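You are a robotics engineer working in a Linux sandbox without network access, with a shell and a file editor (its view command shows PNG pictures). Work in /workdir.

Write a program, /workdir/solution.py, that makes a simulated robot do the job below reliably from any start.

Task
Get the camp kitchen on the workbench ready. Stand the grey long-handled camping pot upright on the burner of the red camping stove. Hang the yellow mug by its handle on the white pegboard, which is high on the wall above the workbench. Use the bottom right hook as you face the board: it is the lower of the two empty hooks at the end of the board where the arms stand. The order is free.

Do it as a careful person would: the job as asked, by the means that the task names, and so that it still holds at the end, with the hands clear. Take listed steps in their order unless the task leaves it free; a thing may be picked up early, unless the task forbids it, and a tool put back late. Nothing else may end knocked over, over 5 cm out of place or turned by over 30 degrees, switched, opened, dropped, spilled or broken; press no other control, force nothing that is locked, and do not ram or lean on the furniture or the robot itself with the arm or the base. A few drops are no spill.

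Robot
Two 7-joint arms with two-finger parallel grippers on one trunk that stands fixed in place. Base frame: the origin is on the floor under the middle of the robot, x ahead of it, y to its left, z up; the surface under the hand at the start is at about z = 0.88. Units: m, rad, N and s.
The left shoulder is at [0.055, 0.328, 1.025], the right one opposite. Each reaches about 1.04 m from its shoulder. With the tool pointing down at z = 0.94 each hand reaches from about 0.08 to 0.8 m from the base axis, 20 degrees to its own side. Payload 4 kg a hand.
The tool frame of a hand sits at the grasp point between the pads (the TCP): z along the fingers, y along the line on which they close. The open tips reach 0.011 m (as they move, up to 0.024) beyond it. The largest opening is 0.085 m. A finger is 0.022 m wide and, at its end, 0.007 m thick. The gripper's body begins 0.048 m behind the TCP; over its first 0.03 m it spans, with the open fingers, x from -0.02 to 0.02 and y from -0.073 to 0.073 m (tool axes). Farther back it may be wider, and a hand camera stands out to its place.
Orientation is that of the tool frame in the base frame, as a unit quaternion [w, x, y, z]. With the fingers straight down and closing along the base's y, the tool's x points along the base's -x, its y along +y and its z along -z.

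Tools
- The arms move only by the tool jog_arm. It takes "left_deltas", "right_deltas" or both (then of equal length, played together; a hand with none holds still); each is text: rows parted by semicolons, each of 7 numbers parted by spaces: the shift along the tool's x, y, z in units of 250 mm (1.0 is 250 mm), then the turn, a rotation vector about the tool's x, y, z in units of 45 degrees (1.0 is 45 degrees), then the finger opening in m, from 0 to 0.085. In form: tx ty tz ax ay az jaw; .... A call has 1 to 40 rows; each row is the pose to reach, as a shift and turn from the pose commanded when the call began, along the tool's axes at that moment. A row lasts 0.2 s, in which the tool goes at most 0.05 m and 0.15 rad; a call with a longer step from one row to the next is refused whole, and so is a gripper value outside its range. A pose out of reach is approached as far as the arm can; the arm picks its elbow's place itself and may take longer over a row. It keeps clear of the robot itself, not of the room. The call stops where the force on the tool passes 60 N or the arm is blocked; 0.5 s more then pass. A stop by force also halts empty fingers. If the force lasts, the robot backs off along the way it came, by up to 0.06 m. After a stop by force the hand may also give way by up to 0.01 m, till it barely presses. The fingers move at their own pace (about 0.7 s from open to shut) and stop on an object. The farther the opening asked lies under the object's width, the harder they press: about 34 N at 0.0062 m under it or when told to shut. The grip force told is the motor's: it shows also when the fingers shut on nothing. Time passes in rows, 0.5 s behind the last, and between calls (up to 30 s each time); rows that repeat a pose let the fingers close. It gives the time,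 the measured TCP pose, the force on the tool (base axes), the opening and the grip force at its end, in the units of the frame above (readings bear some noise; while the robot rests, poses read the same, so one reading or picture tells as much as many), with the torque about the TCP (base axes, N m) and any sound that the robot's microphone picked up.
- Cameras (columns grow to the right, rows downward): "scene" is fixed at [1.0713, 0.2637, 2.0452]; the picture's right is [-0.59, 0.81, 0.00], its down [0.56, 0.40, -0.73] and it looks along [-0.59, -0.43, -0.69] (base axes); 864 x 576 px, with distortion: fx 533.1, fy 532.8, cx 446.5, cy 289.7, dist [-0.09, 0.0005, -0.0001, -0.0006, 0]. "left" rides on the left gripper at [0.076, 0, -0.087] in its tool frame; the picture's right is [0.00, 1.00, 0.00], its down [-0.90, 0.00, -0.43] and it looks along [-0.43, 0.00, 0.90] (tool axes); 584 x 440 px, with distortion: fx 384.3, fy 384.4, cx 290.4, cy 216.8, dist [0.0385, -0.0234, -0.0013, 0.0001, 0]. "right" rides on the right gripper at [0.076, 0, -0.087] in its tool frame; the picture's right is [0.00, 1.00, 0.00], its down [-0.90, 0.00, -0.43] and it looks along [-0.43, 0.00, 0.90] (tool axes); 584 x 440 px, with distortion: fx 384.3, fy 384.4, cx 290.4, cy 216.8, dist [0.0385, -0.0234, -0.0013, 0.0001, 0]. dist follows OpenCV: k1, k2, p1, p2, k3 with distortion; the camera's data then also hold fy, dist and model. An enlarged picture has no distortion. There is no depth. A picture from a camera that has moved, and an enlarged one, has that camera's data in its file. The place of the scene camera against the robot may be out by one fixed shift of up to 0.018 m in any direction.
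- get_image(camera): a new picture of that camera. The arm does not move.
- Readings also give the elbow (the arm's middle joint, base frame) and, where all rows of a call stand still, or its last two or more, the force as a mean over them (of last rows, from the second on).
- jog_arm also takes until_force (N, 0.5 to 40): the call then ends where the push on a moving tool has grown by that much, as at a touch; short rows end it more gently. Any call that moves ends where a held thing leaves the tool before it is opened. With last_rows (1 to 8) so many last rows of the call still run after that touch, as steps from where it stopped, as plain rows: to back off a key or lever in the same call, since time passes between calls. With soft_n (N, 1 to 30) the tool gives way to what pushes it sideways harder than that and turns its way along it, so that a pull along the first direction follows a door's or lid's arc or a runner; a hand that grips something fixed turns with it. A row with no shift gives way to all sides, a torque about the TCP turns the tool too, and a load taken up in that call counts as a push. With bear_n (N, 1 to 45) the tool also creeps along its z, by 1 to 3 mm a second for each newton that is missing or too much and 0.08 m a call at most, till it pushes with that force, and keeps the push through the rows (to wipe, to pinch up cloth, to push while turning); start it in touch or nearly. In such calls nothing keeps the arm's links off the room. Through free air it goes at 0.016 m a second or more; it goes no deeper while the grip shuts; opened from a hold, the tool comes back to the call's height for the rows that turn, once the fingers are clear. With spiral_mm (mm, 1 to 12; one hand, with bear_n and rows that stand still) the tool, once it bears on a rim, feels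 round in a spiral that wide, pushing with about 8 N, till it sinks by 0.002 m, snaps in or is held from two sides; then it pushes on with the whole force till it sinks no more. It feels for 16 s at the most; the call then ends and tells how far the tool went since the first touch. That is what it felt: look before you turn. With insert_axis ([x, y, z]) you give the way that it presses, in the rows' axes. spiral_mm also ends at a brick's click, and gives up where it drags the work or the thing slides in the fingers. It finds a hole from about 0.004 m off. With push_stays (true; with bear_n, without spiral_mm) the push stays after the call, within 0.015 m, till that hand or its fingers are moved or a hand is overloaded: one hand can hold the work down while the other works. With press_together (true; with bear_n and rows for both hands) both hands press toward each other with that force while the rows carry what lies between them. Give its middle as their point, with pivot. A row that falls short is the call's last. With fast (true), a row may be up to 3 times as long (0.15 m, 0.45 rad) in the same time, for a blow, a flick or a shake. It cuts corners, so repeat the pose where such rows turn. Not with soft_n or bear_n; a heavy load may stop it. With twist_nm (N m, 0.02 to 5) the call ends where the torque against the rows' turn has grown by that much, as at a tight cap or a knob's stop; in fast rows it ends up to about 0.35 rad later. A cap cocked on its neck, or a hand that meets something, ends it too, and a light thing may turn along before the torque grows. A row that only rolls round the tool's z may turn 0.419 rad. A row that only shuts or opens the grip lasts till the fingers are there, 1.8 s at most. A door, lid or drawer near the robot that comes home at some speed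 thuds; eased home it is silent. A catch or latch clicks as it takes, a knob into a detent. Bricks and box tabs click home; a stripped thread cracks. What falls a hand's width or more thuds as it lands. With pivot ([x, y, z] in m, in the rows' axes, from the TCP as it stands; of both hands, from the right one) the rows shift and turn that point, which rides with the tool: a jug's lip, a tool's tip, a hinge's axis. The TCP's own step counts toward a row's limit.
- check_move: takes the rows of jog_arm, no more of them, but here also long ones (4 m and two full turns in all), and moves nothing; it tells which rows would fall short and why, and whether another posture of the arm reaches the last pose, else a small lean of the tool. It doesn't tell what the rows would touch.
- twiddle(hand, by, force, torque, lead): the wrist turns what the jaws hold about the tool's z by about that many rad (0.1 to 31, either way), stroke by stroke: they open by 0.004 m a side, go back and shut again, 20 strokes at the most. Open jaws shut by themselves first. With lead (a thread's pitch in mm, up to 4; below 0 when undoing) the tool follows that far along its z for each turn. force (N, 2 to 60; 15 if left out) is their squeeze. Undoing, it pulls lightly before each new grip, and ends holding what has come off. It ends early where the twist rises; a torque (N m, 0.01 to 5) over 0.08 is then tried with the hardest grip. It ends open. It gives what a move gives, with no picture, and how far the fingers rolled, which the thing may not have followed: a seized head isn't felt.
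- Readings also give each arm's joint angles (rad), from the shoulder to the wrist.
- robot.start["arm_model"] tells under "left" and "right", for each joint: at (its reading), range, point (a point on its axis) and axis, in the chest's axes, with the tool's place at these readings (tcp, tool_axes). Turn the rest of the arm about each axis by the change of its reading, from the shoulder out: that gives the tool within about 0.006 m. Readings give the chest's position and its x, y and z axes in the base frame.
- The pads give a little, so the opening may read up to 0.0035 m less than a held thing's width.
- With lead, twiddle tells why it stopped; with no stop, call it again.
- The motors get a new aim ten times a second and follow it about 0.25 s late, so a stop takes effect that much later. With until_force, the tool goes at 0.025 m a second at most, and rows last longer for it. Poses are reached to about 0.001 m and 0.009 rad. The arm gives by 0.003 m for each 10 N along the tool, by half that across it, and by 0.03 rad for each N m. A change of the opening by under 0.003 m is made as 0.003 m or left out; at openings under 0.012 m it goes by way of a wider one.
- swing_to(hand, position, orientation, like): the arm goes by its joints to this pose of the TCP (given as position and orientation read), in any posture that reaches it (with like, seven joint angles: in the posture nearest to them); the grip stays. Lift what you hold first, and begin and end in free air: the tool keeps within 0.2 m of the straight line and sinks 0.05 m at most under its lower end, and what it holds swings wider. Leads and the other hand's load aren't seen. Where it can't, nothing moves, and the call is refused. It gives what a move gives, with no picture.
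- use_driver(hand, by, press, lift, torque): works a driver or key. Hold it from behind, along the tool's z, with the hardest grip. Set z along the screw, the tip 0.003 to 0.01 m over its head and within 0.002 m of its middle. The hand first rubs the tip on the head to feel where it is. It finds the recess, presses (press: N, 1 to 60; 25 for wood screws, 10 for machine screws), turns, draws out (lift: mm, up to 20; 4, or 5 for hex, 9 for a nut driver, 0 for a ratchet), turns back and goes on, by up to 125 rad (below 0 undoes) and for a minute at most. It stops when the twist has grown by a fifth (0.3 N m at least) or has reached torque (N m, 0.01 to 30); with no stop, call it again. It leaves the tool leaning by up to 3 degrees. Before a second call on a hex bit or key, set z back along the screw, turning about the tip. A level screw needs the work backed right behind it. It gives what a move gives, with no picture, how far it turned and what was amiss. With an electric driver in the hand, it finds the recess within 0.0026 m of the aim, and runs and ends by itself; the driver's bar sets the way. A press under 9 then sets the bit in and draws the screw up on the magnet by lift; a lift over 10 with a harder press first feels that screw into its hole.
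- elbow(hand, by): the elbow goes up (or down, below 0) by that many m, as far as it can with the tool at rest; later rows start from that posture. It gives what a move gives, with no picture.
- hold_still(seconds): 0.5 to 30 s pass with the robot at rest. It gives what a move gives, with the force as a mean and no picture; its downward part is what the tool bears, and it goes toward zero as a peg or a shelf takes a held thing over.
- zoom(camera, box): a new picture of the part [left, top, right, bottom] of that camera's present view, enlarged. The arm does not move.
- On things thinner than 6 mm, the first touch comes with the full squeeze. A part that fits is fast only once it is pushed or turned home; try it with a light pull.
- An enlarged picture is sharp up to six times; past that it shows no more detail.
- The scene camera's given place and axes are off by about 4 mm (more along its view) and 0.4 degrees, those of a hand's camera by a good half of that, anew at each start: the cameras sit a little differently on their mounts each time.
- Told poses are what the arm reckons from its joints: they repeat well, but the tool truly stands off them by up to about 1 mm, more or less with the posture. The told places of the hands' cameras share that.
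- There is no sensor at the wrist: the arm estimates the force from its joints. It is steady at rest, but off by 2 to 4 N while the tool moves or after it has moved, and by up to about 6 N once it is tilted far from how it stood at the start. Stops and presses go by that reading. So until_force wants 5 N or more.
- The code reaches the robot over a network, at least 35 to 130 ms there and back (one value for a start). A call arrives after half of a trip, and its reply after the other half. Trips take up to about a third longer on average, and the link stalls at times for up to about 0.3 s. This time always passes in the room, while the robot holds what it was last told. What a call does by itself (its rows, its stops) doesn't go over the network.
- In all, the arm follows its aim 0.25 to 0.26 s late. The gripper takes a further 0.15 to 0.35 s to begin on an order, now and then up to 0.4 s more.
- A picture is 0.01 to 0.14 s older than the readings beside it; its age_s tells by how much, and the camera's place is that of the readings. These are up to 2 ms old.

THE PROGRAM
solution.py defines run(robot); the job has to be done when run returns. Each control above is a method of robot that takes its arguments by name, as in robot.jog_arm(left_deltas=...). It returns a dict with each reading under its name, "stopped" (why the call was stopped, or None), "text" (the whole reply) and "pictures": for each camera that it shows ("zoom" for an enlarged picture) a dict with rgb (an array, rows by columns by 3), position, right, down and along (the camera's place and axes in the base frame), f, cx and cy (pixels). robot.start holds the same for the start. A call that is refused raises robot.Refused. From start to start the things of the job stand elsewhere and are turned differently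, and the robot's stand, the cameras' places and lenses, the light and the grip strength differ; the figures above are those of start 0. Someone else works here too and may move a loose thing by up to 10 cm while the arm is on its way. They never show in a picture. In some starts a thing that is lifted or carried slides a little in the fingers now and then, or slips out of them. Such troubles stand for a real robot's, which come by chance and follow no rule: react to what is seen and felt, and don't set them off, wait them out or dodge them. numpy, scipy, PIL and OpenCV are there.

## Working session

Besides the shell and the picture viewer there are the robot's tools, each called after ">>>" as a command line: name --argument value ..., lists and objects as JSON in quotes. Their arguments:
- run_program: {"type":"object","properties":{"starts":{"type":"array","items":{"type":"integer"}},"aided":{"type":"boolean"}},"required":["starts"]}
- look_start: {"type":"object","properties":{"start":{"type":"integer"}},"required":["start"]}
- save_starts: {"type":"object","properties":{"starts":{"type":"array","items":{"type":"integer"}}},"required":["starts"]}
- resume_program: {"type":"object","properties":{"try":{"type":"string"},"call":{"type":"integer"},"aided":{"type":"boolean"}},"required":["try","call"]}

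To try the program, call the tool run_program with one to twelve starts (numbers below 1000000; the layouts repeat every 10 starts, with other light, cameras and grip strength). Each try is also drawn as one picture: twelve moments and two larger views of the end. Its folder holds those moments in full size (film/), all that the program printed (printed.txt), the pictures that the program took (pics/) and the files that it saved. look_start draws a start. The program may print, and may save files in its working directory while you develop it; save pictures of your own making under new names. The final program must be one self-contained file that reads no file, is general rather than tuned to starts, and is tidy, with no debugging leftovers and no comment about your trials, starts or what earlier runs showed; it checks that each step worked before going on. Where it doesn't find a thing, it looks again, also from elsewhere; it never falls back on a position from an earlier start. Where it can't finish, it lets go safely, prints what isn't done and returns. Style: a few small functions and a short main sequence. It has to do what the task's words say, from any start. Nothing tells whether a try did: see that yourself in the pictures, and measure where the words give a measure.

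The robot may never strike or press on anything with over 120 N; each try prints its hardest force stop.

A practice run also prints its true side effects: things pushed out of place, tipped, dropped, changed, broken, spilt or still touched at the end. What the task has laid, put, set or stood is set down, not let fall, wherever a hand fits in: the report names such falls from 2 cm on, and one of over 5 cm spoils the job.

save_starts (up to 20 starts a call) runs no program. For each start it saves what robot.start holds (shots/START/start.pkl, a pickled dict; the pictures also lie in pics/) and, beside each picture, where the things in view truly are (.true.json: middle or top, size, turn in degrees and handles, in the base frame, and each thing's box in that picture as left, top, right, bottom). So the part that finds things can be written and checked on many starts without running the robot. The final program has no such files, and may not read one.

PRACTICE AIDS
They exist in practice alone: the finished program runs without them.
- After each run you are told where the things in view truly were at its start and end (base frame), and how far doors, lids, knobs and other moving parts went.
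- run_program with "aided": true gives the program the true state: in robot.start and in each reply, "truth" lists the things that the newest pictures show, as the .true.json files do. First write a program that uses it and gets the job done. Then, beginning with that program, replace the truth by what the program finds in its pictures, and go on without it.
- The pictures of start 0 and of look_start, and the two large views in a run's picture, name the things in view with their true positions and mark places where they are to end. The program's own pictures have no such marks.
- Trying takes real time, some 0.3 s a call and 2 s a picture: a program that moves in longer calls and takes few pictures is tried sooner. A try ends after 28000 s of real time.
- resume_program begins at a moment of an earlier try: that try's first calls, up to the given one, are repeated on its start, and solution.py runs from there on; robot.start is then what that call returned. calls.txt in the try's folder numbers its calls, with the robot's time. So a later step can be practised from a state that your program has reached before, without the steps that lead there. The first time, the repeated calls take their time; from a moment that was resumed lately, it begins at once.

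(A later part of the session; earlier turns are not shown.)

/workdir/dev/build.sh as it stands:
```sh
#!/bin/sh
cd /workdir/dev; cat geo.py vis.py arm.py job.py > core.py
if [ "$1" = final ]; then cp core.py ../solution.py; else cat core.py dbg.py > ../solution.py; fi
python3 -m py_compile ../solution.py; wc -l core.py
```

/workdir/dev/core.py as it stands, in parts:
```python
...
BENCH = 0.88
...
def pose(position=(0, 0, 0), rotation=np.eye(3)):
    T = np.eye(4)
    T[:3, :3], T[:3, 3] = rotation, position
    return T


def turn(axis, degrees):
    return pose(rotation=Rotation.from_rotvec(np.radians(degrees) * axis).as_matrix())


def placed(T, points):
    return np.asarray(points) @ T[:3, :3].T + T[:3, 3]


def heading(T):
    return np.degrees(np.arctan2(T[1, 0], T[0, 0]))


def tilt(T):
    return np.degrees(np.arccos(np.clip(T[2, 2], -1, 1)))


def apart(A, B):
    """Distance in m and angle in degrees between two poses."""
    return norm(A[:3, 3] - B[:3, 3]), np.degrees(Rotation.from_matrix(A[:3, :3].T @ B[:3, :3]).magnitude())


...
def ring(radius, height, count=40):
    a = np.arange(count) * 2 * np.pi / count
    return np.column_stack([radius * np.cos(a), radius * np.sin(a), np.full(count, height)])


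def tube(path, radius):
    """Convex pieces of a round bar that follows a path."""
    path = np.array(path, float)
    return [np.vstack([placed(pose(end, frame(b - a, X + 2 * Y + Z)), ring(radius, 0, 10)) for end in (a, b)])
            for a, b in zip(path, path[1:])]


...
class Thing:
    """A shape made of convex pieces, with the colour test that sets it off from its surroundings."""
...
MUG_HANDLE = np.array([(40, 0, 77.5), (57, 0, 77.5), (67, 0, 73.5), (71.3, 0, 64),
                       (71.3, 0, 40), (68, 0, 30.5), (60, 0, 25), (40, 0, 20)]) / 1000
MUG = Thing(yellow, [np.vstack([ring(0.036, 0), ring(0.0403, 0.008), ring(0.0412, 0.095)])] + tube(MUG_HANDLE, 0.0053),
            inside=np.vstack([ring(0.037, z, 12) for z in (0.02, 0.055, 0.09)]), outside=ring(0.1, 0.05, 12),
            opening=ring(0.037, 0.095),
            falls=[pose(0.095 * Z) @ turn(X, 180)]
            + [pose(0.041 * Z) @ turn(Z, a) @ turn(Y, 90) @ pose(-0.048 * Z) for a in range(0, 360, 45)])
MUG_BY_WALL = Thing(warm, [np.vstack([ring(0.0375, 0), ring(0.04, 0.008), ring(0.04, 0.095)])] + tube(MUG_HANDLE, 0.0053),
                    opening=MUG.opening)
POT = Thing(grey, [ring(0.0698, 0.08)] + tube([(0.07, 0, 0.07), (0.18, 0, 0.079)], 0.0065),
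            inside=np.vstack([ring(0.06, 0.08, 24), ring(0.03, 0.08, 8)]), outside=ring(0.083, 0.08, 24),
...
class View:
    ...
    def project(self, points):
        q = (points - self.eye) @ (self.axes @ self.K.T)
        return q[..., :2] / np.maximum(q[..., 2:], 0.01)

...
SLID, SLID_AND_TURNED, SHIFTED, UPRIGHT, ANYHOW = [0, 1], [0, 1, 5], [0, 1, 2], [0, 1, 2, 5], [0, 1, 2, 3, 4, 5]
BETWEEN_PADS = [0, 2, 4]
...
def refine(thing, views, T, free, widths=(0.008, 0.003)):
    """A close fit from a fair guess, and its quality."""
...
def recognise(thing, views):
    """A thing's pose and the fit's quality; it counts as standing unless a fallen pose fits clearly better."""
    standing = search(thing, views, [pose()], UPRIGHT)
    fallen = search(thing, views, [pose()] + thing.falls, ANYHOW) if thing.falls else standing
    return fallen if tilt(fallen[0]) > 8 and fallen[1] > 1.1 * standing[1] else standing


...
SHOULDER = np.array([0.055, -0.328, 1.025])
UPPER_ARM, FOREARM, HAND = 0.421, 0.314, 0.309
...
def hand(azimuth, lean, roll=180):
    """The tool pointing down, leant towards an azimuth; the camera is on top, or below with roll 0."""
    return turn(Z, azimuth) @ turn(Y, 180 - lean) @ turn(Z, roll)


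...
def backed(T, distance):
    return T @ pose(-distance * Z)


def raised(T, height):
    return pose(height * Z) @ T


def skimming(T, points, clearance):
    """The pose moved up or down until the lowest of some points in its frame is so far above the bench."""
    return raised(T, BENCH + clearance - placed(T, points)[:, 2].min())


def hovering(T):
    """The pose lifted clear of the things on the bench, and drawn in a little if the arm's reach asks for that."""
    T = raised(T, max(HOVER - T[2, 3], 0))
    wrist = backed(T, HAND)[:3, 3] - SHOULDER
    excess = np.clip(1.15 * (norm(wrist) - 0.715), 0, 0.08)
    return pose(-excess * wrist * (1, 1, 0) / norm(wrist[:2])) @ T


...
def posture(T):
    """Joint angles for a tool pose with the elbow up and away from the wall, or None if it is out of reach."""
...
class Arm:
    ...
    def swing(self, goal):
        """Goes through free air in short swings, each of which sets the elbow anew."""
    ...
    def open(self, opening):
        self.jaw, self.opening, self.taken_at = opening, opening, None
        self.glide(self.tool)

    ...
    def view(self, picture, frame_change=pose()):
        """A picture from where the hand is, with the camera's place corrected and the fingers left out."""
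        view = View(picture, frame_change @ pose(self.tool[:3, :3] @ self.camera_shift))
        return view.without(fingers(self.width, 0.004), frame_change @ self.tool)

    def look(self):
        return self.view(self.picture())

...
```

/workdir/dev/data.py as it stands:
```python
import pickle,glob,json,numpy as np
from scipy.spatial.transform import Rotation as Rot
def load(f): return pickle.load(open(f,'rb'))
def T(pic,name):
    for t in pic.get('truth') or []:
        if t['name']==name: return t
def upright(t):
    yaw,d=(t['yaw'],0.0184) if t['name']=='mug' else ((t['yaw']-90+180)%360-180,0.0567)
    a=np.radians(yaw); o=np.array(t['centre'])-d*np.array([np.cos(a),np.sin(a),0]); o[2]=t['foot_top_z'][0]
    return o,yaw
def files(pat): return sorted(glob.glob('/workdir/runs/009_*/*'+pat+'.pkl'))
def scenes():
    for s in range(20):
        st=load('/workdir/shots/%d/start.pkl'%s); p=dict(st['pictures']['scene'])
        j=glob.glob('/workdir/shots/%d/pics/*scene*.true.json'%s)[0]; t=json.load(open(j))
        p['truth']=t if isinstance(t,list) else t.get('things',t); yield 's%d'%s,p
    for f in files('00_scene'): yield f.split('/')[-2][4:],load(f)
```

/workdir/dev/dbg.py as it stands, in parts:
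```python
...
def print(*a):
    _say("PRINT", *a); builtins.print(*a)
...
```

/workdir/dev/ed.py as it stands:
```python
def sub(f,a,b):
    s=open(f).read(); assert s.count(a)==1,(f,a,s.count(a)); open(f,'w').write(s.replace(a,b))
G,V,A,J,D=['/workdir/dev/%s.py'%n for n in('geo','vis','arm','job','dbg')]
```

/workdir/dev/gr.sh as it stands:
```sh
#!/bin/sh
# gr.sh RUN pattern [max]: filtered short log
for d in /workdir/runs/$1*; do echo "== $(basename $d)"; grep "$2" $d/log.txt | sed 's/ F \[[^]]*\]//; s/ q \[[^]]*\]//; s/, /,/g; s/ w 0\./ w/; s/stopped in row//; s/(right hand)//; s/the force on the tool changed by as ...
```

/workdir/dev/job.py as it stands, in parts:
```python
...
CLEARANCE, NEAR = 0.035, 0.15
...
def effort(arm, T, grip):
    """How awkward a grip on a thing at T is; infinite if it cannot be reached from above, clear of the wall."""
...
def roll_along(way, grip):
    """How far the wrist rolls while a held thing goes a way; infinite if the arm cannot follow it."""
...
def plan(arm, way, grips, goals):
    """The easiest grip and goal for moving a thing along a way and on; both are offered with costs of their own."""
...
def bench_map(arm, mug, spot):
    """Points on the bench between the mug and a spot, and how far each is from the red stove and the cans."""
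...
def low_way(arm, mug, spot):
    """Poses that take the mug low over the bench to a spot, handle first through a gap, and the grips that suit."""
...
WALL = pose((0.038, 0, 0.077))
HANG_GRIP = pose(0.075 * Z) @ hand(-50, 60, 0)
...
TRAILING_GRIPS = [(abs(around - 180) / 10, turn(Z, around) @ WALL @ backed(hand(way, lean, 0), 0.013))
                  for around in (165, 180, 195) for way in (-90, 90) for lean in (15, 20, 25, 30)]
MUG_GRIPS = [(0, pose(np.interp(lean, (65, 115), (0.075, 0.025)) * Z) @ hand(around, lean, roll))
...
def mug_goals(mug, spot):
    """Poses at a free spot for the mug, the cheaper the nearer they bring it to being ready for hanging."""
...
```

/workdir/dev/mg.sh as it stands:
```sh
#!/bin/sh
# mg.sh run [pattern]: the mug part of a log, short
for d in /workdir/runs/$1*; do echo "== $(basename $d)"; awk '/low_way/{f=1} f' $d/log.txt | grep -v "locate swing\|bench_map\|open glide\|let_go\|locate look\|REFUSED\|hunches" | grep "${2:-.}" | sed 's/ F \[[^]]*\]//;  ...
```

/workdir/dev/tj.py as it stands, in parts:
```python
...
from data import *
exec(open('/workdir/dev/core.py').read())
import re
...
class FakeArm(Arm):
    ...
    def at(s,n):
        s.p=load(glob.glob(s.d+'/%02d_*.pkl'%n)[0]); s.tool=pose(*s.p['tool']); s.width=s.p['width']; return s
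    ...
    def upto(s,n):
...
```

```bash
cd /workdir; for s in 27 42; do W=135 sh dev/gr.sh 025_start$s "plan in carry\|PRINT\|cradle_mug glide\|carry_low glide\|MOVED\|grip_now in\|e-0.[345]\|shut glide" 60 | sed 's/pot\[[^t]*t[0-9] //'; done; for s in 3 23; do sh dev/gr.sh 025_start$s "plan in carry\|PRINT\|MOVED\|grip_now in\|e-0.[345]" 60; done
```

```text
== 025_start27
#33 t77 shut glide (.482 -.208 .938 y-106 t179) w0028 e-.08  
grip_now in check_grip -> (.054 -.037 .058 y-126 t180)
plan in carry_low -> (-.038 .003 .088 y-105 t150) (.449 -.190 .880 y-120 t0)
#70 t162 shut glide (.831 -.132 .975 y167 t150) w0087 e-.12 mug[.826,-.187,.936] y-95.0 t0 
#72 t183 carry_low glide (.494 -.195 1.0051 y74 t150) w0087 e-.01 mug[.441,-.187,.965] y172.0 t1 
#73 t186 carry_low glide (.471 -.158 1.0028 y135 t150) w0087 e-.06 mug[.438,-.201,.962] y-126.0 t1 
plan in carry_low -> (.000 .000 .075 y10 t160) (.449 -.190 .880 y-15 t0)
#91 t228 shut glide (.449 -.187 .955 y-117 t160) w0812 e-.04 mug[.439,-.202,.928] y-126.0 t0 
#93 t235 carry_low glide (.450 -.191 .989 y-5 t160) w0812 e-.24 mug[.46,-.195,.945] y-14.0 t0 
#99 t243 let_go glide (.428 -.188 1.1206 y-5 t160) w0853 e-.32 mug[.46,-.195,.928] y-14.0 t0 
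#100 t243 open glide (.428 -.188 1.1202 y-5 t160) w0853 e-.32 mug[.46,-.195,.928] y-14.0 t0 
#112 t274 shut glide (.441 -.191 .956 y117 t120) w08 e-.04 mug[.459,-.195,.928] y-15.0 t0 
#114 t277 cradle_mug glide (.444 -.190 .997 y61 t107) w0301 e-.01 mug[.487,-.18,.93] y14.0 t15 STOP  5 : left
  !! it slipped out of the fingers
plan in carry_low -> (.000 .000 .075 y130 t160) (.449 -.190 .880 y-15 t0)
#130 t320 shut glide (.482 -.180 .955 y145 t160) w08 e-.07 mug[.5,-.175,.928] y14.0 t0 
#132 t325 carry_low glide (.449 -.191 .990 y115 t160) w08 e-.02 mug[.467,-.196,.963] y-16.0 t0 
#150 t370 shut glide (.448 -.190 .955 y116 t120) w08 e-.04 mug[.467,-.195,.928] y-16.0 t0 
#152 t375 cradle_mug glide (.449 -.190 1.0052 y30 t81) w08 e.08 mug[.478,-.2,1.021] y-91.0 t90 
grip_now in check_grip -> (-.001 .001 .082 y130 t123)
#154 t376 cradle_mug glide (.449 -.190 1.1198 y30 t81) w08 e.05 mug[.478,-.2,1.136] y-91.0 t90 
grip_now in thread_mug -> (.002 -.003 .075 y130 t120)
== 025_start42
#32 t77 shut glide (.406 -.137 .938 y-34 t179) w0031 e-.04  
grip_now in check_grip -> (.053 .038 .053 y-54 t176)
plan in carry_low -> (-.037 .005 .089 y-105 t160) (.399 -.190 .880 y-120 t0)
#69 t166 shut glide (.784 -.133 .976 y167 t160) w0072 e-.13 mug[.779,-.188,.936] y-91.0 t0 
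#71 t187 carry_low glide (.444 -.195 1.0042 y73 t160) w0067 e-.01 mug[.389,-.19,.962] y176.0 t4 
#72 t190 carry_low glide (.422 -.160 1.0038 y135 t160) w0067 e-.08 mug[.391,-.206,.962] y-122.0 t4 
plan in carry_low -> (.000 .000 .075 y150 t160) (.399 -.190 .880 y-15 t0)
#90 t236 shut glide (.405 -.192 .955 y28 t160) w0804 e-.12 mug[.396,-.208,.928] y-121.0 t0 
#92 t242 carry_low glide (.399 -.190 .989 y135 t160) w0804 e-.24 mug[.417,-.194,.962] y-14.0 t1 
#110 t287 shut glide (.399 -.190 .955 y114 t120) w0799 e-.04 mug[.417,-.196,.928] y-17.0 t0 
#112 t290 cradle_mug glide (.399 -.190 .998 y69 t111) w0401 e-.05 mug[.44,-.188,.929] y1.0 t11 STOP  4 : left
  !! it slipped out of the fingers
plan in carry_low -> (.000 .000 .075 y160 t160) (.399 -.190 .880 y-15 t0)
#128 t334 shut glide (.451 -.173 .955 y159 t160) w0809 e-.12 mug[.47,-.174,.928] y-2.0 t0 
#130 t339 carry_low glide (.399 -.190 .994 y154 t160) w0521 e-.15 mug[.414,-.172,.928] y3.0 t0 STOP  6 : left
  !! it slipped out of the fingers
#146 t382 shut glide (.397 -.170 .956 y134 t120) w0799 e-.07 mug[.416,-.169,.928] y4.0 t0 
#148 t389 cradle_mug glide (.399 -.191 1.0054 y30 t82) w0833 e.05 mug[.436,-.179,1.014] y-4.0 t79 
grip_now in check_grip -> (.007 -.009 .091 y130 t119)
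  !! it slid in the fingers
plan in carry_low -> (.000 .000 .075 y-50 t160) (.399 -.190 .880 y-15 t0)
#168 t430 shut glide (.358 -.139 .956 y-40 t160) w0799 e-.09 mug[.378,-.137,.928] y9.0 t0 
#170 t436 carry_low glide (.399 -.190 .990 y-65 t160) w0797 e-.05 mug[.416,-.192,.947] y-13.0 t1 
#189 t476 shut glide (.399 -.188 .957 y118 t120) w0797 e-.05 mug[.417,-.192,.928] y-13.0 t0 
#191 t482 cradle_mug glide (.399 -.190 1.0052 y30 t82) w0797 e.05 mug[.429,-.2,1.021] y-89.0 t90 
grip_now in check_grip -> (-.002 .003 .078 y130 t117)
#193 t484 cradle_mug glide (.399 -.190 1.1203 y30 t82) w0797 e-.01 mug[.428,-.2,1.136] y-89.0 t90 
grip_now in thread_mug -> (.000 -.000 .067 y130 t127)
== 025_start3
grip_now in check_grip -> (.053 -.039 .055 y-126 t179)
grip_now in check_grip -> (.001 -.001 .087 y130 t119)
grip_now in thread_mug -> (.001 -.001 .074 y130 t120)
== 025_start23
grip_now in check_grip -> (.054 -.037 .057 y-126 t178)
plan in carry_low -> (-.038 -.006 .088 y-90 t150) (.450 -.140 .880 y-120 t0)
#70 t177 carry_low glide (.496 -.133 1.0032 y90 t150) w007 e-.01 mug[.441,-.144,.957] y179.0 t8 MOVED er can [-.002,.001,.0] 
plan in carry_low -> (.000 .000 .075 y180 t160) (.450 -.140 .880 y-15 t0)
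grip_now in check_grip -> (-.002 .003 .078 y130 t119)
grip_now in thread_mug -> (-.000 .001 .072 y130 t116)
```

```bash
cd /workdir; W=150 sh dev/mg.sh 025_start3 "." 26; grep -B8 "low_way" runs/025_start3/log.txt | grep recognise; cat > dev/t26.py <<'E'
exec(open('/workdir/dev/tj.py').read())
SLIM=Thing(yellow,np.split(MUG_BY_WALL.points,MUG_BY_WALL.cuts),opening=MUG.opening)
for d in sorted(glob.glob('/workdir/runs/02[45]*')):
    for f in sorted(glob.glob(d+'/*check_grip*pkl')):
        a=FakeArm(d).at(int(f.split('/')[-1].split('_')[0]))
        if a.width<.05: continue
        v=a.view(a.p,inv(a.tool)); out=[]
        for th in (MUG,SLIM,MUG_BY_WALL):
            M,q=max([refine(th,[v],inv(raised(HANG_GRIP,s)),BETWEEN_PADS) for s in (0,.02)],key=lambda f:f[1]); out.append('q%.2f d%.0f a%.0f'%(q,apart(inv(M),HANG_GRIP)[0]*1000,apart(inv(M),HANG_GRIP)[1]))
        t=T(a.p,'mug'); print(f[-38:-24],out,'true',(placed(inv(a.tool@inv(HANG_GRIP)),t['centre'])-(.018,0,.0475))*1000)
E
python3 dev/t26.py
```

```text
== 025_start3
low_way 40 24 829,-122,-89 801,-122,-89 771,-130,-94 741,-160,-110 723,-190,-127 695,-220,-143 665,-234,-159 635,-239,-176 605,-237,179 575,-228,179 5
plan in move_mug -> (.000 .000 .075 y50 t140) (.449 -.141 .880 y-30 t0)
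#63 t138 take swing (.751 -.127 1.1201 y-39 t140) w0852 e-.09 mug[.83,-.139,.936] y-9.0 t0 
#64 t144 take glide (.800 -.098 1.0087 y-39 t140) w0852 e-.08 mug[.83,-.139,.936] y-9.0 t0 
#65 pic 25 take look mug[.83,-.139,.936] y-9.0 t0
refine in take -> (.830 -.121 .887 y-89 t0) .67
#66 t145 take glide (.814 -.108 .989 y-38 t140) w0852 e-.08 mug[.83,-.139,.936] y-9.0 t0 
#67 pic 26 take look mug[.83,-.139,.936] y-9.0 t0
refine in take -> (.830 -.121 .887 y-89 t0) .61
#68 t147 take glide (.830 -.120 .962 y-38 t140) w0852 e-.09 mug[.83,-.139,.936] y-9.0 t0 
#69 t149 shut glide (.830 -.120 .962 y-38 t140) w0792 e-.09 mug[.83,-.139,.936] y-9.0 t0 
#70 t150 take glide (.831 -.121 .978 y-38 t140) w0792 e-.10 mug[.83,-.139,.951] y-9.0 t0 
#71 t154 carry_high glide (.527 -.144 1.1189 y5 t140) w0792 e-.27 mug[.537,-.158,1.085] y-46.0 t1 
#72 t159 carry_high swing (.449 -.141 1.1200 y20 t140) w0796 e-.14 mug[.462,-.152,1.083] y-31.0 t1 
#73 t160 set_down glide (.449 -.141 .990 y19 t140) w0796 e-.19 mug[.463,-.151,.953] y-32.0 t1 
#74 t163 set_down glide (.449 -.141 .965 y20 t140) w0796 e-.18 mug[.462,-.152,.928] y-31.0 t1 STOP  11 : touch
#75 t164 set_down glide (.449 -.141 .965 y20 t140) w0796 e-.18 mug[.463,-.152,.928] y-31.0 t1 STOP  2 : touch
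recognise in locate -> (.445 -.144 .878 y-31 t0) .67
recognise in locate -> (.445 -.143 .879 y-31 t0) .68
refine in locate -> (.445 -.143 .880 y-31 t0) .67
#85 t192 take swing (.436 -.092 1.1199 y99 t120) w0852 e.01 mug[.462,-.152,.928] y-31.0 t0 
#86 t198 take glide (.437 -.092 .985 y100 t120) w0852 e.04 mug[.462,-.152,.928] y-31.0 t0 
#87 pic 29 take look mug[.462,-.152,.928] y-31.0 t0
refine in take -> (.447 -.143 .880 y-31 t0) .48
#88 t200 take glide (.442 -.113 .972 y100 t120) w0852 e.04 mug[.462,-.152,.928] y-31.0 t0 
#89 pic 30 take look mug[.462,-.152,.928] y-31.0 t0
024_start22/42 ['q0.45 d5 a3', 'q0.43 d6 a6', 'q0.34 d7 a4'] true [-0.46  0.13 -0.97]
024_start33/35 ['q0.54 d8 a4', 'q0.59 d3 a1', 'q0.40 d3 a2'] true [ 0.84 -1.15 -1.87]
024_start41/56 ['q0.35 d5 a1', 'q0.39 d0 a1', 'q0.34 d3 a3'] true [ 0.38  0.28 -0.39]
025_start23/35 ['q0.45 d6 a1', 'q0.51 d2 a0', 'q0.36 d2 a3'] true [ 0.26  0.15 -0.34]
025_start27/43 ['q0.25 d8 a3', 'q0.33 d2 a4', 'q0.12 d13 a15'] true [ 1.01  0.42 -1.16]
/025_start3/31 ['q0.49 d13 a1', 'q0.49 d12 a1', 'q0.31 d11 a4'] true [-2.92  4.1  -6.28]
025_start42/43 ['q0.25 d20 a1', 'q0.18 d30 a1', 'q0.17 d23 a4'] true [-16.34  14.77  -8.96]
025_start42/52 ['q0.59 d6 a3', 'q0.63 d2 a1', 'q0.44 d1 a2'] true [-0.05  0.77 -1.83]
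```

```bash
cd /workdir; ls runs/025_start3 | sed -n 17,26p | tr '\n' ' '; cat > dev/t27.py <<'E'
exec(open('/workdir/dev/tj.py').read())
d='/workdir/runs/'+sys.argv[1]; n=int(sys.argv[2])
a=FakeArm(d).upto(n+1)
views=[a.at(k).look() for k in (n,n+1)]
mug,q=recognise(MUG,views); print(mug[:3,3],heading(mug))
pics=iter(range(n+2,n+6))
a.swing=lambda T: a.at(next(pics))
spot=np.array([float(x) for x in sys.argv[3:5]]+[BENCH])
way,grips=low_way(a,mug,spot); way=[skimming(T,MUG.points,CLEARANCE) for T in way]
for c,g in grips:
    tool=mug@g; before=backed(tool,.06)
    ok=[posture(s) is not None for s in (tool,before,hovering(before),hovering(tool))]
    ps=[posture(T@g) for T in way]
    print(c,'y%.0f lean%.0f'%(heading(g),180-tilt(g)),'eff %.1f'%effort(a,mug,g),np.int8(ok),'reach %.3f'%norm(backed(tool,HAND)[:3,3]-SHOULDER),'roll %.1f'%roll_along([mug]+way,g),''.join('x' if p is None else '.' for p in ps))
E
python3 dev/t27.py 025_start3 19 .449 -.141
```

```text
17_locate_look.pkl 18_locate_hunches.pkl 19_locate_look.pkl 20_locate_look.pkl 21_bench_map_look.pkl 22_bench_map_look.pkl 23_bench_map_look.pkl 24_bench_map_look.pkl 25_take_look.pkl 26_take_look.pkl [ 0.83 -0.12  0.89] -88.92092597563843
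1.5 y-105 lean15 eff inf [0 0 0 0] reach 0.792 roll inf xxxxxxxxxxxxxxxx........................
1.5 y-105 lean20 eff inf [0 0 0 0] reach 0.769 roll inf xxxxxxxx....xxx.........................
1.5 y-105 lean25 eff inf [0 0 1 0] reach 0.745 roll inf xxxx....................................
1.5 y-105 lean30 eff 5.0 [1 1 1 1] reach 0.723 roll inf x...................xxx.................
1.5 y75 lean15 eff inf [0 0 0 0] reach 0.928 roll inf xxxxxxxxxxxxxxxxxx......................
1.5 y75 lean20 eff inf [0 0 0 0] reach 0.949 roll inf xxxxxxxxxxxxxxxxxx......................
1.5 y75 lean25 eff inf [0 0 0 0] reach 0.969 roll inf xxxxxxxxxxxxxxxxxxx.....................
1.5 y75 lean30 eff inf [0 0 0 0] reach 0.987 roll inf xxxxxxxxxxxxxxxxxxx.....................
0.0 y-90 lean15 eff inf [0 0 0 0] reach 0.775 roll inf xxxxxxxx................................
0.0 y-90 lean20 eff inf [0 0 1 0] reach 0.748 roll inf xxxx....................................
0.0 y-90 lean25 eff 5.1 [1 1 1 1] reach 0.721 roll inf x.......................................
0.0 y-90 lean30 eff 5.2 [1 1 1 1] reach 0.695 roll 1.7 ........................................
0.0 y90 lean15 eff inf [0 0 0 0] reach 0.927 roll inf xxxxxxxxxxxxxxxxxxx.....................
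0.0 y90 lean20 eff inf [0 0 0 0] reach 0.950 roll inf xxxxxxxxxxxxxxxxxxxx....................
0.0 y90 lean25 eff inf [0 0 0 0] reach 0.972 roll inf xxxxxxxxxxxxxxxxxxxx....................
0.0 y90 lean30 eff inf [0 0 0 0] reach 0.992 roll inf xxxxxxxxxxxxxxxxxxxxx...................
1.5 y-75 lean15 eff inf [0 0 0 0] reach 0.762 roll inf xxxxxxxx................................
1.5 y-75 lean20 eff inf [0 0 1 1] reach 0.734 roll inf xxx....xx...............................
1.5 y-75 lean25 eff 7.4 [1 1 1 1] reach 0.706 roll inf ........................................
1.5 y-75 lean30 eff 7.7 [1 1 1 1] reach 0.678 roll inf ........................................
1.5 y105 lean15 eff inf [0 0 0 0] reach 0.921 roll inf xxxxxxxxxxxxxxxxxxxx....................
1.5 y105 lean20 eff inf [0 0 0 0] reach 0.944 roll inf xxxxxxxxxxxxxxxxxxxxx...................
1.5 y105 lean25 eff inf [0 0 0 0] reach 0.967 roll inf xxxxxxxxxxxxxxxxxxxxxx..................
1.5 y105 lean30 eff inf [0 0 0 0] reach 0.988 roll inf xxxxxxxxxxxxxxxxxxxxxx..................
```

```bash
cd /workdir; python3 - <<'E'
s=open('/workdir/dev/t27.py').read()
s=s[:s.index('for c,g in grips')]+'''
for around,lean in ((180,25),(180,30),(180,35),(180,40),(195,25),(195,30),(165,35),(172,30),(188,25)):
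    g=turn(Z, around) @ WALL @ backed(hand(-90 if heading(turn(Z,around)@WALL@hand(-90,lean,0))<0 else 90, lean, 0), 0.013)
    ps=[posture(T@g) for T in [mug]+way]
    print(around,lean,'eff %.1f'%effort(a,mug,g),'q7',' '.join('x' if p is None else '%.1f'%p[6] for p in ps[::2]))
    goals=[(c,T) for c,T in mug_goals(mug,spot) if apart(T,way[-1])[1]<68]
    print('    goals',[(round(heading(T)),round(effort(a,T,g),1),round(roll_along([way[-1],T],g),1)) for c,T in goals[len(goals)//3:2*len(goals)//3:2]])
'''
open('/workdir/dev/t28.py','w').write(s)
E
python3 dev/t28.py 025_start3 19 .449 -.141 | sed 's/np.float64//g'; grep -A3 "plan in carry_low -> (-0.03" runs/025_start23/log.txt | head -1;  sed -n '/plan in carry_low -> (-0.03/,/set_down/p' runs/025_start23/log.txt | grep "q \[" | sed 's/ F \[.*//'
```

```text
[ 0.83 -0.12  0.89] -88.92092597563843
180 25 eff 5.1 q7 3.0 3.0 3.0 3.0 2.9 2.7 2.5 2.3 2.2 2.0 1.8 1.6 1.6 1.6 1.6 1.6 1.5 1.5 1.5 1.5 1.5
    goals [(165, inf, (0.2)), (-165, (1.3), (0.2)), (-135, (1.3), (0.7)), (120, inf, (0.8)), (150, inf, (0.4))]
180 30 eff 5.2 q7 2.9 2.9 3.0 3.0 2.9 2.7 2.5 2.3 2.1 1.9 1.8 1.6 1.5 1.6 1.5 1.5 1.5 1.5 1.4 1.4 1.4
    goals [(165, inf, (0.2)), (-165, (1.5), (0.2)), (-135, (1.5), (0.7)), (120, inf, (0.8)), (150, inf, (0.4))]
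180 35 eff 5.9 q7 3.0 3.0 3.0 -3.0 2.9 2.7 2.4 2.2 2.1 1.9 1.7 1.6 1.5 1.5 1.5 1.5 1.5 1.4 1.4 1.4 1.4
    goals [(165, inf, (0.2)), (-165, (1.8), (0.2)), (-135, (1.8), (0.6)), (120, inf, (0.9)), (150, inf, (0.4))]
180 40 eff 7.7 q7 -3.0 3.0 -3.0 -2.9 3.0 2.7 2.4 2.2 2.0 1.8 1.7 1.5 1.5 1.5 1.5 1.4 1.4 1.4 1.3 1.3 1.3
    goals [(165, inf, (0.2)), (-165, (2.0), (0.1)), (-135, (2.0), (0.5)), (120, inf, inf), (150, inf, (0.4))]
195 25 eff 7.4 q7 -2.9 -2.9 -2.9 -2.8 -2.9 2.9 2.9 2.7 2.5 2.3 2.1 1.9 1.8 1.8 1.8 1.8 1.8 1.7 1.7 1.7 1.7
    goals [(165, (1.4), (0.2)), (-165, (1.3), (0.2)), (-135, (1.3), (0.8)), (120, inf, (0.8)), (150, inf, (0.4))]
195 30 eff 7.7 q7 -2.8 -2.8 -2.8 -2.7 -2.9 2.9 2.9 2.7 2.4 2.3 2.1 1.9 1.8 1.8 1.8 1.8 1.7 1.7 1.6 1.6 1.6
    goals [(165, (1.5), (0.2)), (-165, (1.5), (0.2)), (-135, (1.5), (0.8)), (120, inf, (0.8)), (150, inf, (0.4))]
165 35 eff 5.4 q7 2.7 2.7 2.7 2.7 2.5 2.3 2.1 1.9 1.8 1.6 x x x 1.3 1.3 1.3 1.2 1.2 1.2 1.2 1.2
    goals [(165, inf, (0.2)), (-165, inf, (0.2)), (-135, (1.8), (0.6)), (120, inf, (0.9)), (150, inf, (0.4))]
172 30 eff 5.1 q7 2.8 2.8 2.9 2.9 2.7 2.5 2.3 2.1 2.0 1.8 1.6 1.5 1.4 1.4 1.4 1.4 1.4 1.3 1.3 1.3 1.3
    goals [(165, inf, (0.2)), (-165, (1.5), (0.2)), (-135, (1.5), (0.6)), (120, inf, (0.8)), (150, inf, (0.4))]
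188 25 eff inf q7 x x -3.0 -3.0 2.9 2.9 2.7 2.5 2.3 2.1 2.0 1.8 1.7 1.7 1.7 1.7 1.7 1.6 1.6 1.6 1.6
    goals [(165, (1.3), (0.2)), (-165, (1.3), (0.2)), (-135, (1.3), (0.8)), (120, inf, (0.8)), (150, inf, (0.4))]
plan in carry_low -> (-0.0380 -0.0065 0.0883 y-90 t150) (0.4501 -0.1402 0.8800 y-120 t0)
   #61 t136 open glide (0.5500 -0.1100 1.1203 y-35 t152) w 0.0406 q [-1.9, -0.7, -1.8, 1.2, -0.3, 1.4, -0.8] e-0.07
   #62 t147 take swing (0.7782 -0.0882 1.1196 y-179 t150) w 0.0406 q [-2.6, -0.9, -2.3, 0.5, -0.6, 1.4, 3.0] e-0.15
   #63 t152 take glide (0.7939 -0.0824 1.0279 y-179 t150) w 0.0406 q [-2.5, -0.9, -2.3, 0.7, -0.6, 1.1, 3.1] e-0.12
   #65 t153 take glide (0.8064 -0.0828 1.0061 y-179 t150) w 0.0406 q [-2.5, -1.0, -2.3, 0.7, -0.6, 1.1, 3.1] e-0.12
   #67 t156 take glide (0.8228 -0.0813 0.9768 y-179 t150) w 0.0406 q [-2.6, -1.0, -2.3, 0.7, -0.6, 1.1, 3.0] e-0.12
   #68 t157 shut glide (0.8227 -0.0815 0.9770 y-179 t150) w 0.009 q [-2.6, -1.0, -2.3, 0.7, -0.6, 1.1, 3.0] e-0.12
   #69 t158 take glide (0.8235 -0.0818 0.9910 y-179 t150) w 0.009 q [-2.6, -1.0, -2.3, 0.6, -0.6, 1.1, 3.0] e-0.12
   #70 t177 carry_low glide (0.4961 -0.1336 1.0032 y90 t150) w 0.007 q [-2.0, -0.9, -1.8, 1.2, -0.4, 1.6, 1.5] e-0.01
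   #71 t180 carry_low glide (0.4631 -0.1039 1.0028 y150 t150) w 0.0066 q [-1.5, -0.6, -1.9, 1.7, -0.1, 0.9, 2.2] e-0.10
   #72 t181 set_down glide (0.4638 -0.1047 1.0032 y150 t150) w 0.0066 q [-1.5, -0.6, -1.9, 1.7, -0.1, 0.9, 2.2] e-0.09
```

```bash
cd /workdir; python3 - <<'E'
exec(open('/workdir/dev/ed.py').read())
sub(J,'for around in (165, 180, 195) for way in (-90, 90) for lean in (15, 20, 25, 30)]','for around in range(160, 201, 5) for way in (-90, 90) for lean in range(15, 36, 5)]')
E
sh dev/build.sh; cat > dev/t29.py <<'E'
exec(open('/workdir/dev/tj.py').read())
d='/workdir/runs/025_start3'; n=19
a=FakeArm(d).upto(n+1)
mug0,q=recognise(MUG,[a.at(k).look() for k in (n,n+1)])
pics=iter(range(n+2,n+6)); a.swing=lambda T: a.at(next(pics))
spot=np.array([.449,-.141,BENCH]); M=bench_map(a,mug0,spot); bench_map=lambda *x:M
S0=SHOULDER.copy(); rng=np.random.default_rng(0)
for name,(dx,dy) in dict(l0=(0,0),l2=(0,-.05),l3=(.05,0),l7=(.05,-.05),l5=(.05,-.1)).items():
    SHOULDER=S0+(.05-dx,-dy,0); out=[]
    for k in range(14):
        az=rng.uniform(0,360); r=.03*(k>0); yaw=rng.uniform(-12,12)*(k>0)
        mug=pose(r*turn(Z,az)[:3,0])@mug0@turn(Z,yaw)
        way,grips=low_way(a,mug,spot); way=[skimming(T,MUG.points,CLEARANCE) for T in way]
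        try:
            goals=[(c,T) for c,T in mug_goals(mug,spot) if apart(T,way[-1])[1]<68]
            g,goal=plan(a,[mug]+way,grips,goals); out.append('%.0f/%.0f/e%.0f'%(np.degrees(np.arctan2(g[1,3],g[0,3]))%360,180-tilt(g),effort(a,mug,g)))
        except Hopeless: out.append('NO(az%.0f,%.0f)'%(az,yaw))
    print(name,' '.join(out))
E
time python3 dev/t29.py; grep -h "recognise in locate -> (0.[78]" runs/0{19,2}*/log.txt | awk '{print $5,$6,$8}' | cut -c2-5,8-13,16-24 | sort | uniq -c | sort -rn | head -40 | tr '\n' ';'
```

```text
953 core.py
l0 187/20/e4 190/30/e2 172/20/e4 175/15/e6 175/15/e6 192/20/e4 188/25/e4 187/20/e4 182/20/e4 187/20/e4 188/25/e2 180/15/e6 185/15/e6 173/25/e2
l2 182/20/e4 172/20/e4 177/20/e1 185/15/e6 170/15/e6 183/25/e4 185/15/e6 180/15/e6 170/15/e5 177/20/e3 173/25/e2 187/20/e4 187/20/e4 187/20/e5
l3 190/30/e5 191/35/e4 193/25/e6 186/35/e2 185/30/e4 180/30/e2 191/35/e6 173/25/e7 173/25/e6 188/25/e7 173/25/e7 190/30/e4 188/25/e5 182/20/e6
l7 183/25/e5 173/25/e5 180/30/e2 NO(az334,11) 175/30/e2 NO(az353,11) NO(az54,11) 175/30/e4 187/20/e6 173/25/e5 183/25/e3 172/20/e6 180/30/e2 192/20/e6
l5 178/25/e5 178/25/e5 190/30/e4 188/25/e4 178/25/e6 171/35/e2 175/30/e2 185/30/e4 185/30/e2 177/20/e6 173/25/e4 170/30/e2 173/25/e4 175/30/e2
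      9 0.78 -0.17 y-89;      6 0.83 -0.12 y-89;      5 0.83 -0.11 y-89;      3 0.82 -0.12 y-89;      3 0.78 -0.12 y-88;      3 0.78 -0.11 y-89;      3 0.77 -0.17 y-89;      2 0.89 -0.11 y-49;      2 0.84 -0.11 y-70;      2 0.84 -0.11 y-46;      2 0.83 -0.22 y-89;      2 0.83 -0.17 y-88;      2 0.83 -0.16 y-88;      2 0.82 -0.17 y-87;      2 0.80 -0.13 y-90;      2 0.78 -0.12 y-89;      2 0.75 -0.13 y-89;      2 0.74 -0.19 y-91;      1 0.84 -0.11 y-75;      1 0.83 -0.12 y-90;      1 0.83 -0.12 y-88;      1 0.83 -0.11 y-75;      1 0.80 -0.18 y-91;      1 0.80 -0.18 y-90;      1 0.75 -0.18 y-90;      1 0.75 -0.18 y-89;      1 0.75 -0.13 y-92;      1 0.75 -0.13 y-88;      1 0.72 -0.40 y-127;
real	0m34.180s
user	0m34.091s
sys	0m0.304s
```

```bash
cd /workdir; cat dev/data.py; cat > dev/t30.py <<'E'
exec(open('/workdir/dev/tj.py').read())
SLIM=Thing(yellow,np.split(MUG_BY_WALL.points,MUG_BY_WALL.cuts),opening=MUG.opening)
MID=Thing(yellow,[np.vstack([ring(0.0375, 0), ring(0.04, 0.008), ring(0.0405, 0.095)])] + tube(MUG_HANDLE, 0.0053),opening=MUG.opening)
E={k:[] for k in range(3)}
for d in sorted(glob.glob('/workdir/runs/02[45]*')):
    a=FakeArm(d); L=open(d+'/log.txt').read()
    for n in [int(x) for x in re.findall(r'pic (\d+) locate look.*\nrecognise.*\n(?:.*swing.*\n)+.*locate look',L)][2:]:
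        views=[a.at(k).look() for k in (n,n+1)]; t=T(a.p,'mug')
        if not t or t['tilt']>2 or t['centre'][2]>1: continue
        o,y=upright(t); M0=pose(o)@turn(Z,y)
        if refine(MUG,views,M0,SLID,(.003,))[1]<.4 or norm(views[0].project(o+.05*Z)-(290,217))>100: continue
        for k,th in enumerate((MUG,SLIM,MID)):
            M,q=refine(th,views,M0,UPRIGHT); E[k].append([*(M[:3,3]-o)*1000,heading(inv(M0)@M),q])
for k in E: print(len(E[k]),np.mean(E[k],0),np.std(E[k],0))
E
python3 dev/t30.py
```

```text
import pickle,glob,json,numpy as np
from scipy.spatial.transform import Rotation as Rot
def load(f): return pickle.load(open(f,'rb'))
def T(pic,name):
    for t in pic.get('truth') or []:
        if t['name']==name: return t
def upright(t):
    yaw,d=(t['yaw'],0.0184) if t['name']=='mug' else ((t['yaw']-90+180)%360-180,0.0567)
    a=np.radians(yaw); o=np.array(t['centre'])-d*np.array([np.cos(a),np.sin(a),0]); o[2]=t['foot_top_z'][0]
    return o,yaw
def files(pat): return sorted(glob.glob('/workdir/runs/009_*/*'+pat+'.pkl'))
def scenes():
    for s in range(20):
        st=load('/workdir/shots/%d/start.pkl'%s); p=dict(st['pictures']['scene'])
        j=glob.glob('/workdir/shots/%d/pics/*scene*.true.json'%s)[0]; t=json.load(open(j))
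        p['truth']=t if isinstance(t,list) else t.get('things',t); yield 's%d'%s,p
    for f in files('00_scene'): yield f.split('/')[-2][4:],load(f)
26 [-0.15 -0.71 -0.5   0.48  0.62] [0.87 0.76 1.27 0.85 0.07]
26 [-0.18 -0.95  1.8   0.33  0.6 ] [0.76 0.79 1.1  0.89 0.06]
26 [-0.17 -0.86  0.91  0.47  0.62] [0.79 0.78 1.09 0.81 0.07]
```

```bash
cd /workdir; python3 - <<'E'
exec(open('/workdir/dev/ed.py').read())
sub(V,'''MUG = Thing(yellow, [np.vstack([ring(0.036, 0), ring(0.0403, 0.008), ring(0.0412, 0.095)])] + tube(MUG_HANDLE, 0.0053),
            inside=np.vstack([ring(0.037, z, 12) for z in (0.02, 0.055, 0.09)]), outside=ring(0.1, 0.05, 12),
            opening=ring(0.037, 0.095),
''','''MUG_SHAPE = [np.vstack([ring(0.0375, 0), ring(0.04, 0.008), ring(0.04, 0.095)])] + tube(MUG_HANDLE, 0.0053)
MUG = Thing(yellow, MUG_SHAPE, opening=ring(0.037, 0.095),
            inside=np.vstack([ring(0.037, z, 12) for z in (0.02, 0.055, 0.09)]), outside=ring(0.1, 0.05, 12),
''')
sub(V,'''MUG_BY_WALL = Thing(warm, [np.vstack([ring(0.0375, 0), ring(0.04, 0.008), ring(0.04, 0.095)])] + tube(MUG_HANDLE, 0.0053),
                    opening=MUG.opening)
''','''MUG_BY_WALL = Thing(warm, MUG_SHAPE, opening=MUG.opening)
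''')
E
sh dev/build.sh; python3 -m pyflakes dev/core.py; python3 - <<'E'
import re,collections
s=open('/workdir/dev/core.py').read()
c=collections.Counter(re.findall(r'[A-Za-z_]\w*',s))
names=re.findall(r'^\s*(?:def|class) (\w+)',s,re.M)+[n for l in re.findall(r'^([A-Z_, ]+) =',s,re.M) for n in l.split(', ')]+[n for l in re.findall(r'import (.*)',s) for n in l.replace(' as ',', ').split(', ')]
print([n for n in names if c[n]<2])
for i,l in enumerate(s.split('\n')):
    if len(l)>120: print(i+1,len(l),l.strip()[:70])
E
```

```text
952 core.py
['run', '    T', '            T', '    T', '                    T', '            T']
138 123 POT_BULK = Thing(grey, [np.vstack([ring(0.075, 0), ring(0.075, 0.083)]
140 123 + [placed(turn(Z, a), grid([0.041, 0.0995], [-0.002, 0.002], [-0.027, 
245 123 return nudged(minimize(lambda values: -self.score(nudged(values)), sta
402 121 if self.taken_at is not None and (self.width < 0.8 * HELD_WIDTHS[self.
412 133 rows = [[*move[:3, 3] / 0.25, *Rotation.from_matrix(move[:3, :3]).as_r
424 122 reply = self.robot.swing_to(hand="right", position=T[:3, 3].tolist(), 
481 122 BENCH_POINTS = [np.array([x, y, BENCH]) for x, y in ((0.42, -0.2), (0.
511 125 arm.swing(next((other for other in viewpoints(placed(T, thing.middle))
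560 123 fits = [refine(HOOK, views, pose(place), SHIFTED, (0.003,)) for place 
716 126 guesses = [pose(shift) @ burner @ turn(Z, degrees) for shift in grid(s
717 129 seen, quality = refine(BURNER, views, max(guesses, key=Match(BURNER, v
816 131 for around in range(-50, 51, 10) for lean in (20, 30, 35, 40, 45, 50, 
825 129 goals = [(abs(offset) * 20 + abs(degrees) / 30 + 5 * (abs(degrees) > 1
829 132 goals += [(9 + abs(degrees - 90) / 30, pose(spot) @ turn(Z, degrees) @
python3.13: No module named pyflakes
```

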